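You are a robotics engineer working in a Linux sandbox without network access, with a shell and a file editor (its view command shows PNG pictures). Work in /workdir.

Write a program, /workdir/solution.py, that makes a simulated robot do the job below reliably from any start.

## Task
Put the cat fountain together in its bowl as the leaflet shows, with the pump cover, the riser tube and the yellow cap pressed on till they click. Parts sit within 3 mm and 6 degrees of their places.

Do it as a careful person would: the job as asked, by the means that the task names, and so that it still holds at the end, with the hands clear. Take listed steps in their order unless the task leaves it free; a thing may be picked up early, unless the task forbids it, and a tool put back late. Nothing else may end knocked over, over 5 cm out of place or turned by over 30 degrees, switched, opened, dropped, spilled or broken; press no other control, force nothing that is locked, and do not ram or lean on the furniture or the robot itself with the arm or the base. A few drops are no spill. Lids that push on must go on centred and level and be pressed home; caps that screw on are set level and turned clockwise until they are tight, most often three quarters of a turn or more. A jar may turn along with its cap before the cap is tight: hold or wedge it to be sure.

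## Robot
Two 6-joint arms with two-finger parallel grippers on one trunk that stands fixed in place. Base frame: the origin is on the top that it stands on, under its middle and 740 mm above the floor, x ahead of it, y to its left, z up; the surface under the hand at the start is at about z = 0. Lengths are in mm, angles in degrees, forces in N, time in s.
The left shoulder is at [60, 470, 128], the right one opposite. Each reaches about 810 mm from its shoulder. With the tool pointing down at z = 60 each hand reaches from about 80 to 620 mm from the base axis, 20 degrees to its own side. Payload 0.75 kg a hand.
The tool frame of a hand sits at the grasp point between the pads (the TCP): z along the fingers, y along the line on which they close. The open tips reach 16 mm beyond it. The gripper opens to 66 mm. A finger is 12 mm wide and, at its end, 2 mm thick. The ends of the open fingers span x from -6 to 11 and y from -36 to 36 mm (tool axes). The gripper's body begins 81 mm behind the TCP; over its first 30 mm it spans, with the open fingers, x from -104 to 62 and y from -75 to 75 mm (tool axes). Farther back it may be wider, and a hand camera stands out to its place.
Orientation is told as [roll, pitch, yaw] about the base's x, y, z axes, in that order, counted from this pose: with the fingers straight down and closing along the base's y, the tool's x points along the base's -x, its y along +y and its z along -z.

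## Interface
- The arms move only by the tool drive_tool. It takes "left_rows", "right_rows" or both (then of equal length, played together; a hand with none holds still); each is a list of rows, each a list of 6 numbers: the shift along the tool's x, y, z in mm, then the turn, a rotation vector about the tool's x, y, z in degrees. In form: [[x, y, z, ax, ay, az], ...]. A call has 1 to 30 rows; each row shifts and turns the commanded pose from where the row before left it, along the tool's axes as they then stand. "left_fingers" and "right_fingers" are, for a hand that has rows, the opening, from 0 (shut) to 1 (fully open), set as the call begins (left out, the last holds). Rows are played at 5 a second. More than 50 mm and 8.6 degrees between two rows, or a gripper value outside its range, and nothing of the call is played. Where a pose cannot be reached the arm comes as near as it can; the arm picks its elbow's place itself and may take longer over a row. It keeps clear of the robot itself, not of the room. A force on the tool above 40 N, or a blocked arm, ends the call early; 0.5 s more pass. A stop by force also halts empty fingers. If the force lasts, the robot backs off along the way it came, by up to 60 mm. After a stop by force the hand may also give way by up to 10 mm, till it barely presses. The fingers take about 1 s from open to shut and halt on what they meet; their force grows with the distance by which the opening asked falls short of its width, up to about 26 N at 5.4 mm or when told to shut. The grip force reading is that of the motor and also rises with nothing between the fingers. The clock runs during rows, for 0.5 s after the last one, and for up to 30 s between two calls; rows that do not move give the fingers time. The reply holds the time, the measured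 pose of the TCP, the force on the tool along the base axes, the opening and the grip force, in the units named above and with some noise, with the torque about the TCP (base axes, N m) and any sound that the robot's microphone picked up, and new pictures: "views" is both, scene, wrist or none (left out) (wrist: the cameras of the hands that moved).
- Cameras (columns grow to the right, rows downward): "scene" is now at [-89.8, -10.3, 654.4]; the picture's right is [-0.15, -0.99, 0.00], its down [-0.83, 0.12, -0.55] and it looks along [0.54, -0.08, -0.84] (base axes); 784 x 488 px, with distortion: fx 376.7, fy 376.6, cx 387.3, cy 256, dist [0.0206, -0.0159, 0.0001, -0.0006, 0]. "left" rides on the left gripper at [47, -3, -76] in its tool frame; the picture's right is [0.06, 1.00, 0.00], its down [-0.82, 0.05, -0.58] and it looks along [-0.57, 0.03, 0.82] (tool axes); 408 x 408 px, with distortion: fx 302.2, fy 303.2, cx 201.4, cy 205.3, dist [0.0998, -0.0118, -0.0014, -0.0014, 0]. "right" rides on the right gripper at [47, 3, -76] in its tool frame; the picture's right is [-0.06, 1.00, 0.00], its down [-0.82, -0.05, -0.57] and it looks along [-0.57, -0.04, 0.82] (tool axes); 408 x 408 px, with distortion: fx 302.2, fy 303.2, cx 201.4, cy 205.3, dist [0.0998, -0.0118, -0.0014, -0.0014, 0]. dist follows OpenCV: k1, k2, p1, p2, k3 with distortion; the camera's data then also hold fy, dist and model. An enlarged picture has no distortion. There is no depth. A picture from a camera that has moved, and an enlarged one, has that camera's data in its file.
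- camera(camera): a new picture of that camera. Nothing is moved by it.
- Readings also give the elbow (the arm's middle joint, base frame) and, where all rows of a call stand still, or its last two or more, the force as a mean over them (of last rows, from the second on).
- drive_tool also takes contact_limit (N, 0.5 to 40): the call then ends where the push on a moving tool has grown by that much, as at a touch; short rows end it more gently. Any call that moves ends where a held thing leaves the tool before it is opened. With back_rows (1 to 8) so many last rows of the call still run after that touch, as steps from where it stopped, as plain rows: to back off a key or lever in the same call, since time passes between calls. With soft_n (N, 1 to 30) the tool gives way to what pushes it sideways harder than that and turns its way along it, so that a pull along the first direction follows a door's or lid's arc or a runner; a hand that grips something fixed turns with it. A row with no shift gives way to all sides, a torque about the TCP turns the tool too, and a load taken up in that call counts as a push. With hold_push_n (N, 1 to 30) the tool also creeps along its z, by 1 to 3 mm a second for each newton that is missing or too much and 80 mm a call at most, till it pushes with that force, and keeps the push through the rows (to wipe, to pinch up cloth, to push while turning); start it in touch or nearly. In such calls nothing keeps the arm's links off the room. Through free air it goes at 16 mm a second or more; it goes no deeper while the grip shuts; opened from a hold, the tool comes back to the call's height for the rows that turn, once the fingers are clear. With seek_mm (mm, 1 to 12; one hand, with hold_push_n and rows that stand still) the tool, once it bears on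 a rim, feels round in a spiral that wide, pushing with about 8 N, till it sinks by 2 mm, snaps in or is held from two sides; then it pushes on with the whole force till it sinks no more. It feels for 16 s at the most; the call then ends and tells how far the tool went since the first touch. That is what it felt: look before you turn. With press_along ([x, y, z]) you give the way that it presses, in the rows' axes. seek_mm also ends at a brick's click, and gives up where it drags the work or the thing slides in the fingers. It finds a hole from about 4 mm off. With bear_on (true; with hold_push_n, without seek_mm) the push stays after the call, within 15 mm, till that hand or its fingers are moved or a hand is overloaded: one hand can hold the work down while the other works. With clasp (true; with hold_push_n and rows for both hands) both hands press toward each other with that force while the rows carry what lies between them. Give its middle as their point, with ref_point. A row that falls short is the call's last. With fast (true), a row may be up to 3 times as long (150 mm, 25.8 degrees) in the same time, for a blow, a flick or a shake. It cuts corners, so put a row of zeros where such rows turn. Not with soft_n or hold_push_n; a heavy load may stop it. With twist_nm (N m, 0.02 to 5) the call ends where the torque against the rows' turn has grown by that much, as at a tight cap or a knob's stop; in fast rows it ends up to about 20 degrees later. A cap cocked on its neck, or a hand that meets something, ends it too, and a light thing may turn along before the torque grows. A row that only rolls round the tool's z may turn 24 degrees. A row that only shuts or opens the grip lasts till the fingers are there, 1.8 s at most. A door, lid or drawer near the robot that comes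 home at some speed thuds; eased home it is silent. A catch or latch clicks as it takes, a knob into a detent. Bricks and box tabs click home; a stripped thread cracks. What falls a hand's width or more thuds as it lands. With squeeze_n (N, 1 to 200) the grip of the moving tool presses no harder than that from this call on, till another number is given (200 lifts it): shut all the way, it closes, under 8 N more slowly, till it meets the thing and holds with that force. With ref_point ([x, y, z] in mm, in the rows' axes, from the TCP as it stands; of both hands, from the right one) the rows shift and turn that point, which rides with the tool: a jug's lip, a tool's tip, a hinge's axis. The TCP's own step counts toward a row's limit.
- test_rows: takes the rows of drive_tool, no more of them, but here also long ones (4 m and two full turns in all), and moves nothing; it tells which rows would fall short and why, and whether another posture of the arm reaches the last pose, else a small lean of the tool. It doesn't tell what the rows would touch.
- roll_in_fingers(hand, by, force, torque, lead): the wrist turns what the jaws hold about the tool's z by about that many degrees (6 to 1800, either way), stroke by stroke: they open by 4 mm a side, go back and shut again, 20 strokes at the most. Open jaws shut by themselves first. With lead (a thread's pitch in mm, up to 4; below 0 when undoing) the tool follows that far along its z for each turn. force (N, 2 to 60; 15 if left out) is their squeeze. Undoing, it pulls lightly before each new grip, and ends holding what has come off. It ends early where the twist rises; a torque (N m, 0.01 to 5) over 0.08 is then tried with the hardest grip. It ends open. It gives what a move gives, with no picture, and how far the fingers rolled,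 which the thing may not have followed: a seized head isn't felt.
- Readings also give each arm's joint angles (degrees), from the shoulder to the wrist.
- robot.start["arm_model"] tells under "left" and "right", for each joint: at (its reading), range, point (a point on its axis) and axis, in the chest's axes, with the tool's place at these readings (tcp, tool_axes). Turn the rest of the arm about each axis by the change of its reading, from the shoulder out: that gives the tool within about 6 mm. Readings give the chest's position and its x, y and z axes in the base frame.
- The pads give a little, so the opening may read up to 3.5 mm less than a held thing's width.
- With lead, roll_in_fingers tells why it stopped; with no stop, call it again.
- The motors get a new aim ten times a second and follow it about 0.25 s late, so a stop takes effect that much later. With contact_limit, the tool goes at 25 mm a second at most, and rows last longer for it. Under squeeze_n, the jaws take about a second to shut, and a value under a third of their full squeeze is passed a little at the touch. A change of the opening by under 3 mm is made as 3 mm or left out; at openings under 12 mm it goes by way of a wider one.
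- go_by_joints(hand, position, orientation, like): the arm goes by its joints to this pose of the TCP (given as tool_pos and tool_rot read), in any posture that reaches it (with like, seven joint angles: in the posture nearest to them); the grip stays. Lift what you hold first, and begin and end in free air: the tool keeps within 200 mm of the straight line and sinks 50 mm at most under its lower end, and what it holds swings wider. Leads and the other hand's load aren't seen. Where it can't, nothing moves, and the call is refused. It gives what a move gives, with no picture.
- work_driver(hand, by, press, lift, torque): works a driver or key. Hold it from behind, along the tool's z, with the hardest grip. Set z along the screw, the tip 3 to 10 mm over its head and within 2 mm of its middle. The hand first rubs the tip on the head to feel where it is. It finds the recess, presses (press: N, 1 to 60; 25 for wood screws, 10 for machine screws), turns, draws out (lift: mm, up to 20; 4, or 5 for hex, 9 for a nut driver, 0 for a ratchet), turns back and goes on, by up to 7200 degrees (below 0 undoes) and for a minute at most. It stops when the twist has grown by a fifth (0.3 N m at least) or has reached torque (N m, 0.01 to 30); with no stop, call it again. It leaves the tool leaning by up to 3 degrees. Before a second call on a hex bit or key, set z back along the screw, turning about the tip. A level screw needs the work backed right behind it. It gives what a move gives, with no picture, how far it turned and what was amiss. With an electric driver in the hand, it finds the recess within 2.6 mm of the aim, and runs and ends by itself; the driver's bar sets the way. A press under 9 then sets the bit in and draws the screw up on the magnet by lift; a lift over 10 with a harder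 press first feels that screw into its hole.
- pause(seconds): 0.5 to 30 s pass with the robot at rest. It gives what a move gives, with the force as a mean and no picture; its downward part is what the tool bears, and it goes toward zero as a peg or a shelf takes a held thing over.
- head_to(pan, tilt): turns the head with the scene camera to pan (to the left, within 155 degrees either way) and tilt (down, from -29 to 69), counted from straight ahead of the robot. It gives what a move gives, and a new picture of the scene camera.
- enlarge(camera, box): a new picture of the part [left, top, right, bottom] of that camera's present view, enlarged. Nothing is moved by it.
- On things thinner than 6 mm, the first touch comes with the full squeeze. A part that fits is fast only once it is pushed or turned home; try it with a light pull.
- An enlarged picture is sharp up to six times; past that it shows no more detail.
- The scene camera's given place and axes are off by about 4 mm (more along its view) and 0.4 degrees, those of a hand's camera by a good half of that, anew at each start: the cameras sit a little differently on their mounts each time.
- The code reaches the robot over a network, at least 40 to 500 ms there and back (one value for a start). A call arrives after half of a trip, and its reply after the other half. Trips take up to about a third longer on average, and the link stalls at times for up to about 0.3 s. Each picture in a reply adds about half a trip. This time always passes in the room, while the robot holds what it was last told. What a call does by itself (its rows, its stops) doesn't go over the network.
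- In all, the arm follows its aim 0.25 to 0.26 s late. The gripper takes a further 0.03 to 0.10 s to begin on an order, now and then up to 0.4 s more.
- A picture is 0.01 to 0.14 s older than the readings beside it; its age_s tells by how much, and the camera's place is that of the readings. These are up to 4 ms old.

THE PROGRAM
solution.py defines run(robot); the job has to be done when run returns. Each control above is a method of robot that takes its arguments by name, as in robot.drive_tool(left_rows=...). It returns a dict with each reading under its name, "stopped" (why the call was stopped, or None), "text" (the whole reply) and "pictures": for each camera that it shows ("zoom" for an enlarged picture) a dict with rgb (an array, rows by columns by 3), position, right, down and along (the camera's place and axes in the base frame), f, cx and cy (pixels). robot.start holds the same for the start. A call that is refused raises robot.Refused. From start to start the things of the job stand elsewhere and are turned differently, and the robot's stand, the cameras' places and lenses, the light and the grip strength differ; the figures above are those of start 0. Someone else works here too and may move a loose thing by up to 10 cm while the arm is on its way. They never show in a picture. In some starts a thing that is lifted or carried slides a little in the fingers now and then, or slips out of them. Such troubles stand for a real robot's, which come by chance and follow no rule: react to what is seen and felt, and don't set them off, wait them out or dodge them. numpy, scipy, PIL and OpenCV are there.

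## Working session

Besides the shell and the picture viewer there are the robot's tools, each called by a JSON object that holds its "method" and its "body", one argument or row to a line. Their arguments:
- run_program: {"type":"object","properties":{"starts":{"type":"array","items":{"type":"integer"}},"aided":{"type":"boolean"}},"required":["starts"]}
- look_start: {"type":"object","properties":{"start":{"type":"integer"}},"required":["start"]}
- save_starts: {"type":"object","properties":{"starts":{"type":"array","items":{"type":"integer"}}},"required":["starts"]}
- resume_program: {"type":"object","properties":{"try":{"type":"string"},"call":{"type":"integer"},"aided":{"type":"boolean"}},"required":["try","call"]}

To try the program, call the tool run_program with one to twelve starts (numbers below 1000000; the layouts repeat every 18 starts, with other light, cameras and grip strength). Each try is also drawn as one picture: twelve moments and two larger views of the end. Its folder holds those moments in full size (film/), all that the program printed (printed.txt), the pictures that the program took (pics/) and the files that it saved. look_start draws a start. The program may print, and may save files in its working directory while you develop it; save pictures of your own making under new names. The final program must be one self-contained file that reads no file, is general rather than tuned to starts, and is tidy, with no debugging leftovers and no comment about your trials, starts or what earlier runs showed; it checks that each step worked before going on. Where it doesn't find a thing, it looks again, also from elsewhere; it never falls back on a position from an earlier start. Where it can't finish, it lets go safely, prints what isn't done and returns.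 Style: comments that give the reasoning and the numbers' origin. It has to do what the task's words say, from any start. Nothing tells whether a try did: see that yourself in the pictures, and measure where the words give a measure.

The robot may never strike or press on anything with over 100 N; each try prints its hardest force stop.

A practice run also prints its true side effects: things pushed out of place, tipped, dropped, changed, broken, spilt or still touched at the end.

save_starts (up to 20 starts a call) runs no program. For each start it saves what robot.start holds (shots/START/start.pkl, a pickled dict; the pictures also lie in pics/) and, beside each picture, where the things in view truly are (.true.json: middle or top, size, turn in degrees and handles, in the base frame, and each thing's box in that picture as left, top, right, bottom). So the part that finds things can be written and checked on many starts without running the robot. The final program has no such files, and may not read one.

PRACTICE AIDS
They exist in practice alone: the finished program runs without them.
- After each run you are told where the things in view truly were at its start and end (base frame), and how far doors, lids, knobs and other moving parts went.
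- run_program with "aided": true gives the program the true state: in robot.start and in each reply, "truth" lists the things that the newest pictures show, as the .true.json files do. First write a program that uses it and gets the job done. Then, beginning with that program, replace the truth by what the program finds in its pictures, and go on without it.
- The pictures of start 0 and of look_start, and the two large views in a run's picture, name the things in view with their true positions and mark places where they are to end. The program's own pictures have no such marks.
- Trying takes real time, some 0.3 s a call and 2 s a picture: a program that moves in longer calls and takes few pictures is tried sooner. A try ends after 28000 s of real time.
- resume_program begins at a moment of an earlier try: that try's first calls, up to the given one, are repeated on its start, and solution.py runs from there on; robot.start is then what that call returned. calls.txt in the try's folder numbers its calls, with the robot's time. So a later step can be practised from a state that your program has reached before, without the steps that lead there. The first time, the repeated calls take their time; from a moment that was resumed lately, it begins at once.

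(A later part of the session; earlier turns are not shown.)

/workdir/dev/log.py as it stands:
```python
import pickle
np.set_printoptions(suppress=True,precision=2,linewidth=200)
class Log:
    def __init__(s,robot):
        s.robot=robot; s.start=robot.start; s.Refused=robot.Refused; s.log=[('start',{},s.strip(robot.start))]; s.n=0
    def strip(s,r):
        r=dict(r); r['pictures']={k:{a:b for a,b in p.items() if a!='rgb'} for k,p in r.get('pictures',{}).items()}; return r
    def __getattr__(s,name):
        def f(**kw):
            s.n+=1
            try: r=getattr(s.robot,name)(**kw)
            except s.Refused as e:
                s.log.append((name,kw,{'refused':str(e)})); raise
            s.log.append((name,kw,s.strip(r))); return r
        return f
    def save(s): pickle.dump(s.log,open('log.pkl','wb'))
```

{"method": "run_program", "body": {
  "starts": [0],
  "aided": true
}}

```text
start 0: the program ran to its end; ended at 246 s after 125 calls; force stops 0; side effects: none; picture: runs/008_start0/film.png
truly, at the start (base frame, mm): fountain bowl middle [368.0, -74.0, 36.0], turned -87.0 degrees; fountain pump middle [241.0, -288.0, 11.0], turned -16.0 degrees; impeller middle [191.0, -210.0, 11.0], turned 10.0 degrees; foam sleeve middle [184.0, -106.0, 13.0], turned -62.0 degrees; filter carrier middle [437.0, 135.0, 11.0], turned 111.0 degrees; filter cartridge middle [481.0, -553.0, 10.0], turned 11.0 degrees; filter cartridge middle [372.0, 339.0, 10.0], turned -84.0 degrees; drinking dish middle [426.0, -290.0, 11.0], turned -99.0 degrees; fountain flower middle [261.0, -509.0, 9.0], turned -154.0 degrees; pump cover middle [277.0, -393.0, 12.0], turned 56.0 degrees; riser tube middle [271.0, 227.0, 50.0], turned -82.0 degrees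; bubbler cap middle [227.0, 34.0, 8.0], turned 86.0 degrees; drying holder middle [275.0, 202.0, 14.0], turned -82.0 degrees; leaflet middle [672.0, -25.0, 133.0], turned -94.0 degrees
truly, at the end (base frame, mm): fountain bowl middle [368.0, -74.0, 36.0], turned -87.0 degrees; fountain pump middle [241.0, -288.0, 11.0], turned -16.0 degrees; impeller middle [191.0, -210.0, 11.0], turned 10.0 degrees; foam sleeve middle [184.0, -106.0, 13.0], turned -62.0 degrees; filter carrier middle [437.0, 135.0, 11.0], turned 111.0 degrees; filter cartridge middle [481.0, -553.0, 10.0], turned 11.0 degrees; filter cartridge middle [372.0, 339.0, 10.0], turned -84.0 degrees; drinking dish middle [426.0, -290.0, 11.0], turned -99.0 degrees; fountain flower middle [261.0, -509.0, 9.0], turned -154.0 degrees; pump cover middle [277.0, -393.0, 12.0], turned 56.0 degrees; riser tube middle [271.0, 227.0, 50.0], turned -82.0 degrees; bubbler cap middle [227.0, 34.0, 8.0], turned 86.0 degrees; drying holder middle [275.0, 202.0, 14.0], turned -82.0 degrees; leaflet middle [672.0, -25.0, 133.0], turned -94.0 degrees
right (5, 0, 0, 230) 0.82 337 [ 3.3 10.5  2.2] 3.2
right (20, 10, 25, 190) 0.75 376 [0.8 0.5 0.6] 0.2
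right (0, 10, 70, 210) 0.86 334 [0.7 1.  0.6] 0.3
right (-8, 0, 30, 170) 0.82 426 [-0.3 -0.1 -0.3] 0.2
right (22, -8, 0, 260) 0.72 324 [ 1.   0.3 -0.1] 0.2
right (0, -10, -70, 210) 0.77 382 [ 0.   0.  -0.5] 0.3
right (18, -10, -35, 180) 0.74 435 [-0.2 -0.1 -0.2] 0.2
right (-8, 0, 0, 180) 0.83 472 [-0.1  0.2 -0.2] 0.2
left (5, 0, 0, 230) 0.76 321 [15.3  2.6 -1.8] 2.0
left (20, 10, 25, 190) 0.71 391 [-3.5 -2.4  0.4] 1.1
left (0, 10, 70, 210) 0.7 330 [-0.7 -0.1 -0.2] 0.3
left (-8, 0, 30, 170) 0.76 410 [-0.1 -0.4  0.1] 0.1
left (22, -8, 0, 260) 0.72 327 [ 0.  -0.8 -0.6] 0.0
left (0, -10, -70, 210) 0.79 358 [-0.5  0.6 -0.4] 0.1
left (18, -10, -35, 180) 0.77 434 [-0.1  0.1  0. ] 0.1
left (-8, 0, 0, 180) 0.76 432 [-0.2 -0.3  0.2] 0.1
[367.02 -76.16  -0.18] [0.22 0.43 0.35 0.08 0.57 0.32 0.16 0.27 0.24 0.45 0.31 0.09 0.56 0.12 0.07 0.3 ] [(array([-1.67, -0.08, -0.12,  2.24,  2.4 , -0.7 ]), array([-0.25, -0.84, -0.11, -0.47, -0.26,  0.01])), (array([-0.72, -0.21, -0.03,  2.4 ,  0.19, -3.04]), array([-0.55, -0.88, -0.37, -0.01,  0.16,  0.04]))]
true [368. -74.   0.]
move [ 1.07  0.15  8.44  0.5  -0.49 -0.05] trim [-2.1  -1.99 -5.59] 5 | down6 [-0.51 -0.26 -8.28] | [-1.87 -1.68 -3.92] 6
move [-0.23  0.3   9.14  0.64 -0.46 -0.06] trim [-1.19 -0.89 -2.82] 5 | down6 [-0.32  0.46 -7.44] | [-1.22 -2.68 -3.88] 6
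move [ 1.13  0.86  9.79  0.56 -0.57 -0.05] trim [ 0.39 -0.27 -3.07] 5 | down6 [ -0.39  -0.45 -10.48] | [-1.93 -0.14 -2.63] 6
move [ 0.88  1.95  9.89  0.74 -0.51  0.09] trim [-1.24 -2.3  -3.41] 5 | down6 [-0.26 -0.63 -7.93] | [-1.49 -0.85 -1.54] 6
move [ 1.45  1.43  9.38  0.72 -0.68 -0.22] trim [-0.34 -1.31 -3.36] 5 | down6 [-0.69 -0.31 -8.51] | [-1.25 -1.73 -2.22] 6
move [ 0.5   2.46  9.91  0.83 -0.7  -0.06] trim [-1.76 -1.25 -5.02] 5 | down6 [ -1.23  -1.28 -10.73] | [-2.58 -2.07 -3.37] 6
move [ 1.49  1.88 10.32  0.86 -0.67 -0.09] trim [-1.1  -3.05 -4.82] 5 | down6 [ -0.98  -0.15 -11.39] | [-1.88 -2.68 -2.12] 6
move [-0.8   2.21  7.54  0.64 -0.46  0.08] trim [-0.58 -1.71 -3.1 ] 5 | down6 [-0.51  0.09 -8.26] | [-1.27 -1.44 -3.17] 6
jump [ 0.05 -0.01 -0.02 -0.21 -0.16  0.11]
```

```bash
cd /workdir; head -c 2200 runs/008_start0/printed.txt
```

```text
right (5, 0, 0, 230) 0.82 337 [ 3.3 10.5  2.2] 3.2
right (20, 10, 25, 190) 0.75 376 [0.8 0.5 0.6] 0.2
right (0, 10, 70, 210) 0.86 334 [0.7 1.  0.6] 0.3
right (-8, 0, 30, 170) 0.82 426 [-0.3 -0.1 -0.3] 0.2
right (22, -8, 0, 260) 0.72 324 [ 1.   0.3 -0.1] 0.2
right (0, -10, -70, 210) 0.77 382 [ 0.   0.  -0.5] 0.3
right (18, -10, -35, 180) 0.74 435 [-0.2 -0.1 -0.2] 0.2
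right (-8, 0, 0, 180) 0.83 472 [-0.1  0.2 -0.2] 0.2
left (5, 0, 0, 230) 0.76 321 [15.3  2.6 -1.8] 2.0
left (20, 10, 25, 190) 0.71 391 [-3.5 -2.4  0.4] 1.1
left (0, 10, 70, 210) 0.7 330 [-0.7 -0.1 -0.2] 0.3
left (-8, 0, 30, 170) 0.76 410 [-0.1 -0.4  0.1] 0.1
left (22, -8, 0, 260) 0.72 327 [ 0.  -0.8 -0.6] 0.0
left (0, -10, -70, 210) 0.79 358 [-0.5  0.6 -0.4] 0.1
left (18, -10, -35, 180) 0.77 434 [-0.1  0.1  0. ] 0.1
left (-8, 0, 0, 180) 0.76 432 [-0.2 -0.3  0.2] 0.1
[367.02 -76.16  -0.18] [0.22 0.43 0.35 0.08 0.57 0.32 0.16 0.27 0.24 0.45 0.31 0.09 0.56 0.12 0.07 0.3 ] [(array([-1.67, -0.08, -0.12,  2.24,  2.4 , -0.7 ]), array([-0.25, -0.84, -0.11, -0.47, -0.26,  0.01])), (array([-0.72, -0.21, -0.03,  2.4 ,  0.19, -3.04]), array([-0.55, -0.88, -0.37, -0.01,  0.16,  0.04]))]
true [368. -74.   0.]
move [ 1.07  0.15  8.44  0.5  -0.49 -0.05] trim [-2.1  -1.99 -5.59] 5 | down6 [-0.51 -0.26 -8.28] | [-1.87 -1.68 -3.92] 6
move [-0.23  0.3   9.14  0.64 -0.46 -0.06] trim [-1.19 -0.89 -2.82] 5 | down6 [-0.32  0.46 -7.44] | [-1.22 -2.68 -3.88] 6
move [ 1.13  0.86  9.79  0.56 -0.57 -0.05] trim [ 0.39 -0.27 -3.07] 5 | down6 [ -0.39  -0.45 -10.48] | [-1.93 -0.14 -2.63] 6
move [ 0.88  1.95  9.89  0.74 -0.51  0.09] trim [-1.24 -2.3  -3.41] 5 | down6 [-0.26 -0.63 -7.93] | [-1.49 -0.85 -1.54] 6
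move [ 1.45  1.43  9.38  0.72 -0.68 -0.22] trim [-0.34 -1.31 -3.36] 5 | down6 [-0.69 -0.31 -8.51] | [-1.25 -1.73 -2.22] 6
move [ 0.5   2.46  9.91  0.83 -0.7  -0.06] trim [-1.76 -1.25 -5.02] 5 | down6 [ -1.23  -1.28 -10.73] | [-2.58 -2.07 -3.37] 6
move [ 1.49  1.88 10.32  0.86 -0.67 -0.09] trim [-1.1  -3.05 -4.82] 5 | down6 [ -0.98  -0.15 -11.39] | [-1.88 -2.68 -2.12] 6
move [-0.8   2.21  7.54  0.64 -0.46  0.08] trim [-0.58 -1.71 -3.1 ] 5 | down6 [-0.51  0.09 -8.26] | [-1.27 -1.44 -3.17] 6
jump [ 0.05 -0.01 -0.02 -0.21 -0.16  0.1
```

```bash
cd /workdir; ls; ls dev runs; cat dev/mk.sh; cat dev/m0_geom.py dev/m4_arm.py
```

```text
__pycache__
dev
pics
runs
shots
solution.py
start0
dev:
base.py
e1.py
e2.py
e3.py
e4.py
e5.py
g1.py
g2.py
g3.pkl
g3.py
g3b.pkl
geo.py
k1.pkl
k1.py
k2.py
k3.py
k4.py
k5.py
lib.py
log.py
m0_geom.py
m2_fit.py
m3_parts.py
m4_arm.py
m5_cal.py
mk.sh
sheet.py
util.py
vis.py

runs:
002_start0
003_start0
004_start0
005_start0
006_start1
006_start4
006_start7
007_start2
007_start9
008_start0
#!/bin/bash
cd /workdir/dev; cat m[0-9]_*.py log.py "$@" > ../solution.py; python3 -m py_compile ../solution.py
import cv2
import numpy as np
from scipy.optimize import least_squares
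from scipy.spatial.transform import Rotation

# ----------------------------------------------------------------------------
# Poses (mm and degrees throughout)
# ----------------------------------------------------------------------------

UP = np.array([0.0, 0.0, 1.0])
TOOL_DOWN = np.diag([-1.0, 1.0, -1.0])      # the tool's axes at roll = pitch = yaw = 0


def turn(vector):
    """Rotation matrix of a rotation vector."""
    return cv2.Rodrigues(np.radians(np.asarray(vector, float)))[0]


def turn_of(matrix):
    """Rotation vector of a rotation matrix."""
    return np.degrees(Rotation.from_matrix(matrix).as_rotvec())


def yawed(angle):
    return turn([0, 0, angle])


def pitched(angle):
    return turn([0, angle, 0])


def norm(v):
    return float(np.linalg.norm(v))


def unit(v):
    return v / np.maximum(np.linalg.norm(v, axis=-1, keepdims=True), 1e-9)


def heading(v):
    return float(np.degrees(np.arctan2(v[1], v[0])))


def wrap(angle, period=360.0):
    return (angle + period / 2) % period - period / 2


def swing(a, b):
    """The smallest rotation that takes the unit vector a to b."""
    axis = np.cross(a, b)
    return turn(unit(axis) * np.degrees(np.arctan2(norm(axis), a @ b)))


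class Pose:
    """A place p with axes R (columns)."""

    def __init__(self, p=(0, 0, 0), R=None):
        self.p = np.array(p, float)
        self.R = np.eye(3) if R is None else np.array(R, float)

    def __matmul__(self, other):
        return Pose(self.p + self.R @ other.p, self.R @ other.R)

    def __call__(self, points):
        return self.p + np.asarray(points, float) @ self.R.T

    def inv(self):
        return Pose(-self.R.T @ self.p, self.R.T)

    def shifted(self, by):
        return Pose(self.p + by, self.R)

    def raised(self, by):
        return self.shifted(UP * by)

    def nudged(self, step):
        """Shifted by step[:3] and turned about its own place by step[3:], in outer axes."""
        return Pose(self.p + step[:3], turn(step[3:]) @ self.R)

    def minus(self, other):
        """The step by which other is nudged to self."""
        return np.r_[self.p - other.p, turn_of(self.R @ other.R.T)]

    def upright(self):
        return Pose(self.p, swing(self.R[:, 2], UP) @ self.R)

    @property
    def tilt(self):
        return float(np.degrees(np.arccos(np.clip(self.R[2, 2], -1, 1))))

    @property
    def yaw(self):
        return heading(self.upright().R[:, 0])


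# ----------------------------------------------------------------------------
# The arms
# ----------------------------------------------------------------------------

# Link lengths, from arm_model with all joints turned back to zero.
ELBOW = np.array([59.55, 0.0, 300.0])
FOREARM, HAND = 300.0, 199.8
OPEN = 66.0             # full opening of the fingers
TIP = 16.0              # the tips reach this far beyond the TCP
PAD = 2.5               # middle of the pads along the tool's x: the tips span x from -6 to 11
# Rough masses (kg) along the upper arm, forearm and hand; only the sag that they give is used.
UPPER_MASS, FORE_MASSES, HAND_MASS = (0.79, 0.7), ((0.32, 0.35), (0.41, 0.85)), (0.67, 0.475)
# Measured by moving each joint to and fro: it rests SAG degrees per N m of weight beyond its
# command, and friction holds it STICK degrees short (at the shoulder more under load).
SAG = np.array([0.0, 0.172, 0.155, 0.0, 0.0, 0.0])
STICK = np.array([0.26, 0.07, 0.45, 0.15, 0.12, 0.22])
STICK_LOADED = np.array([0.0, 0.095, 0.0, 0.0, 0.0, 0.0])


class Trouble(Exception):
    """A step did not go as it should."""


class Arm:
    """One arm. Poses are true ones: the joint readings' offsets are taken out once they are known."""

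    def __init__(self, rig, hand):
        self.rig, self.hand = rig, hand
        model = rig.reply["arm_model"][hand]
        self.shoulder = np.add(rig.reply["chest position"], model["point"][1]).round()
        self.side = 1 if hand == "right" else -1
        self.offsets = np.zeros(6)          # true joint angles less their readings
        self.command = self.read_pose(rig.reply)
        self.q = self.solve(self.command)   # joint readings
        self.mounts = []                    # the camera in the tool's frame, as told
        self.mount_error = np.zeros(6)
        self.calibrated = False
        self.width = OPEN
        self.take(rig.reply)

    # Kinematics

    def chain(self, q):
        """The tool's pose for these joint angles, and each joint's axis and place."""
        waist = yawed(self.side * q[0])
        upper = waist @ pitched(q[1])
        fore = upper @ pitched(q[2])
        rolled = fore @ yawed(self.side * q[3])
        hand = rolled @ pitched(q[4])
        elbow = self.shoulder + upper @ ELBOW
        wrist = elbow + fore[:, 2] * FOREARM
        axes = np.array([self.side * UP, waist[:, 1], waist[:, 1], self.side * fore[:, 2], rolled[:, 1], self.side * hand[:, 2]])
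        places = np.array([self.shoulder, self.shoulder, elbow, wrist, wrist, wrist])
        return Pose(wrist + hand[:, 2] * HAND, hand @ yawed(self.side * q[5])), axes, places

    def solve(self, pose):
        """Joint angles for a pose of the tool, elbow up. Beyond reach the arm is just stretched."""
        wrist = pose.p - HAND * pose.R[:, 2] - self.shoulder
        upper, crank = norm(ELBOW), np.arctan2(ELBOW[0], ELBOW[2])
        bend = np.arccos(np.clip((wrist @ wrist - upper ** 2 - FOREARM ** 2) / (2 * upper * FOREARM), -1, 1))
        lift = (np.arctan2(norm(wrist[:2]), wrist[2]) - crank
                - np.arctan2(FOREARM * np.sin(bend), upper + FOREARM * np.cos(bend)))
        waist, lift, bend = heading(wrist), np.degrees(lift), np.degrees(bend + crank)
        m = (yawed(waist) @ pitched(lift + bend)).T @ pose.R
        roll, pitch, spin = np.degrees([np.arctan2(m[1, 2], m[0, 2]), np.arccos(np.clip(m[2, 2], -1, 1)),
                                        np.arctan2(m[2, 1], -m[2, 0])])
        return np.array([self.side * waist, lift, bend, self.side * roll, pitch, self.side * spin])

    def ease(self, pose):
        """Degrees that the tightest joint has to spare at this pose.

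        The limits lie a little inside the joints' ranges, and keep the elbow and wrist from
        getting straight, where small moves of the tool take large ones of the joints.
        """
        q = self.solve(pose)
        return float(np.minimum(q - [-150, -95, 30, -80, 15, -165], [150, 65, 172, 80, 120, 165] - q).min())

    def lever(self, q, point):
        """Millimetres that the point moves for a degree of each joint (3 by 6)."""
        _, axes, places = self.chain(q)
        return np.radians(np.cross(axes, point - places)).T

    def aim(self, q, way):
        """The command under which the joints come to rest at q, each moving its way (-1 to 1)."""
        tool, axes, (_, shoulder, elbow, wrist, _, _) = self.chain(q)
        beyond = [(m, elbow + (wrist - elbow) * at) for m, at in FORE_MASSES]
        beyond.append((HAND_MASS[0], wrist + (tool.p - wrist) * HAND_MASS[1]))
        upper = (UPPER_MASS[0], shoulder + (elbow - shoulder) * UPPER_MASS[1])
        load = np.zeros(6)
        for j, place, masses in ((1, shoulder, beyond + [upper]), (2, elbow, beyond)):
            load[j] = sum(m * axes[j] @ np.cross(at - place, -9.81e-3 * UP) for m, at in masses)
        return q - SAG * load + way * (STICK + STICK_LOADED * np.abs(load))

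    # Readings

    def read_pose(self, reply):
        axes = Rotation.from_euler("xyz", reply[self.hand + "_tool_rot"], degrees=True).as_matrix()
        return Pose(reply[self.hand + "_tool_pos"], axes @ TOOL_DOWN)

    def take(self, reply):
        pose = self.read_pose(reply)
        self.q = self.solve(pose)
        self.width = reply[self.hand + "_gripper_width"]
        self.force = np.array(reply[self.hand + "_wrist_force"])
        if self.hand in reply.get("pictures", {}):
            self.mounts.append(pose.inv() @ camera_pose(reply["pictures"][self.hand]))

    @property
    def pose(self):
        return self.chain(self.q + self.offsets)[0]

    @property
    def told_mount(self):
        return Pose(np.mean([m.p for m in self.mounts], 0), Rotation.from_matrix([m.R for m in self.mounts]).mean().as_matrix())

    @property
    def mount(self):
        return self.told_mount.nudged(self.mount_error)

    def view(self, picture):
        """The hand camera's picture, at its true pose and with the fingers marked as hidden."""
        view = View(picture)
        self.q = view.joints = self.solve(view.pose @ self.told_mount.inv())
        view.tool = self.pose
        view.pose = view.tool @ self.mount
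        # A finger's outline (x, z, thickness) as this camera shows it, a little enlarged.
        outline = [(-1.5, 16.5, 2.5), (10, 16.5, 2.5), (-12, -46, 20), (21, -32, 16), (36, -60, 22)]
        for side in (-1, 1):
            corners = [(x, side * (self.width / 2 + y), z) for x, z, thick in outline for y in (0, thick)]
            view.hide(view.tool(corners), view.f * (0.016 if self.calibrated else 0.06))
        return view

    def look(self, points=None, margin=10.0):
        """A picture, enlarged to these points and margin mm around them."""
        if points is None:
            return self.view(self.rig.robot.camera(camera=self.hand)["pictures"][self.hand])
        return self.view(self.rig.enlarged(self.hand, self.pose @ self.mount, points, margin))

    # Moves

    def play(self, commands, width=None, **options):
        """Sends the arm through these joint commands, one to a row."""
        rows = []
        for q in commands:
            goal = self.chain(q)[0]
            step = goal.minus(self.command)
            pieces = int(max(norm(step[:3]) / 48, norm(step[3:]) / 8.3)) + 1      # a row's limits
            for _ in range(pieces):
                back = self.command.R.T
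                rows.append(np.r_[back @ step[:3], back @ step[3:]] / pieces)
                self.command = self.command.nudged(step / pieces)
        if width is not None:
            options[self.hand + "_fingers"] = float(np.clip(width / OPEN, 0, 1))
        views = options.pop("views", "none")
        for k in range(0, len(rows), 30):
            options[self.hand + "_rows"] = [row.tolist() for row in rows[k:k + 30]]
            reply = self.rig.call("drive_tool", views=views if k + 30 >= len(rows) else "none", **options)
            if reply["stopped"]:
                raise Trouble(f"the {self.hand} arm was stopped: {reply['stopped']}")
        return reply

    def follow(self, path, **options):
        """Leads the joints through the readings in path, each commanded ahead by its friction."""
        path = np.array([self.q] + list(path))
        way, commands = np.zeros(6), []
        for k in range(1, len(path)):
            change = path[min(k + 1, len(path) - 1)] - path[k - 1]
            way = np.where(np.abs(change) > 0.03, np.sign(change), way)
            commands.append(self.aim(path[k], way))
        # Two rows to catch up. Then the commands go to the middle of the friction's band, where
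        # the joints do not creep.
        return self.play(commands + commands[-1:] * 2 + [self.aim(path[-1], 0.0)], **options)

    def move(self, *goals, speed=150.0, **options):
        """Straight lines through the goals, gently started and ended."""
        path, start = [], self.pose
        for goal in goals:
            step = goal.minus(start)
            spin = self.solve(goal)[5] - self.solve(start)[5]
            n = int(max(norm(step[:3]) / speed, max(norm(step[3:]), abs(spin)) / 28.0) * 5 * 1.3) + 1
            for share in np.arange(1, n + 1) / n:
                share -= 0.3 * np.sin(2 * np.pi * share) / (2 * np.pi)
                path.append(self.solve(start.nudged(step * share)) - self.offsets)
            start = goal
        return self.follow(path, **options)

    def jump(self, goal):
        """Goes there by the joints, which also makes the command known again."""
        q = self.aim(self.solve(goal) - self.offsets, 0.0)
        command = self.chain(q)[0]
        angles = Rotation.from_matrix(command.R @ TOOL_DOWN).as_euler("xyz", degrees=True)
        self.rig.call("go_by_joints", hand=self.hand, position=command.p.tolist(), orientation=angles.tolist(),
                      like=np.insert(q, 2, 0.0).tolist())
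        self.command = command

    def trim(self, point, goal, within=0.3, rounds=5):
        """Brings a point (tool frame) to goal; returns the miss that is left.

        Waist and elbow move in jerks of a millimetre or two, so they are left standing: the wrist
        makes the sideways correction, at 0.3 degrees of lean a millimetre, and the shoulder the height.
        """
        bias = np.zeros(6)
        for _ in range(rounds):
            miss = goal - self.pose(point)
            if norm(miss[:2]) < within and abs(miss[2]) < 1.2:
                break
            joints = [1, 3, 4] if abs(miss[2]) > 0.8 else [3, 4]
            lever = self.lever(self.q + self.offsets, self.pose(point))
            step = np.zeros(6)
            step[joints] = np.linalg.solve(lever[:len(joints), joints], miss[:len(joints)])
            way = np.where(np.abs(step) > 0.03, np.sign(step), 0.0)
            wanted = self.q + step
            self.play([self.aim(wanted, way) + bias * np.abs(way)] * 2 + [self.aim(wanted, 0.0) + bias * np.abs(way)])
            bias += 0.6 * np.clip(wanted - self.q, -0.3, 0.3) * np.abs(way)
        return goal - self.pose(point)

    def fingers(self, width, **options):
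        """Sets the opening, and waits for the fingers: they take about 1 s for the whole way."""
        self.play([self.solve(self.command)] * 5, width=width, **options)

    def facing(self, point, lean=0.0, roll=0.0):
        """Tool axes at point: the tips lean away from the shoulder; roll 0 has the camera on its side."""
        return yawed(heading(point - self.shoulder)) @ pitched(-lean) @ yawed(roll) @ TOOL_DOWN


class Rig:
    """The robot, with its latest readings."""

    def __init__(self, robot):
        self.robot, self.reply = robot, robot.start
        self.lenses = {name: (p["f"], np.array([p["cx"], p["cy"]]), np.array(p["rgb"].shape[1::-1]))
                       for name, p in robot.start["pictures"].items()}
        self.arms = [Arm(self, "right"), Arm(self, "left")]

    def call(self, name, **arguments):
        self.reply = getattr(self.robot, name)(**arguments)
        for arm in self.arms:
            arm.take(self.reply)
        return self.reply

    def enlarged(self, camera, pose, points, margin):
        f, centre, size = self.lenses[camera]
        d = pose.inv()(np.reshape(points, (-1, 3)))
        uv = centre + f * d[:, :2] / np.maximum(d[:, 2:], 20.0)
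        low, high = np.clip(uv.min(0), 0, size), np.clip(uv.max(0), 0, size)
        # The box has the picture's shape, and is enlarged six times at most.
        part = np.clip(((high - low + 2 * margin * f / max(d[:, 2].mean(), 20.0)) / size).max(), 1 / 6, 1.0)
        corner = np.clip((low + high - size * part) / 2, 0, size * (1 - part))
        box = np.r_[corner, corner + size * part].round().astype(int).tolist()
        return self.robot.enlarge(camera=camera, box=box)["pictures"]["zoom"]
```

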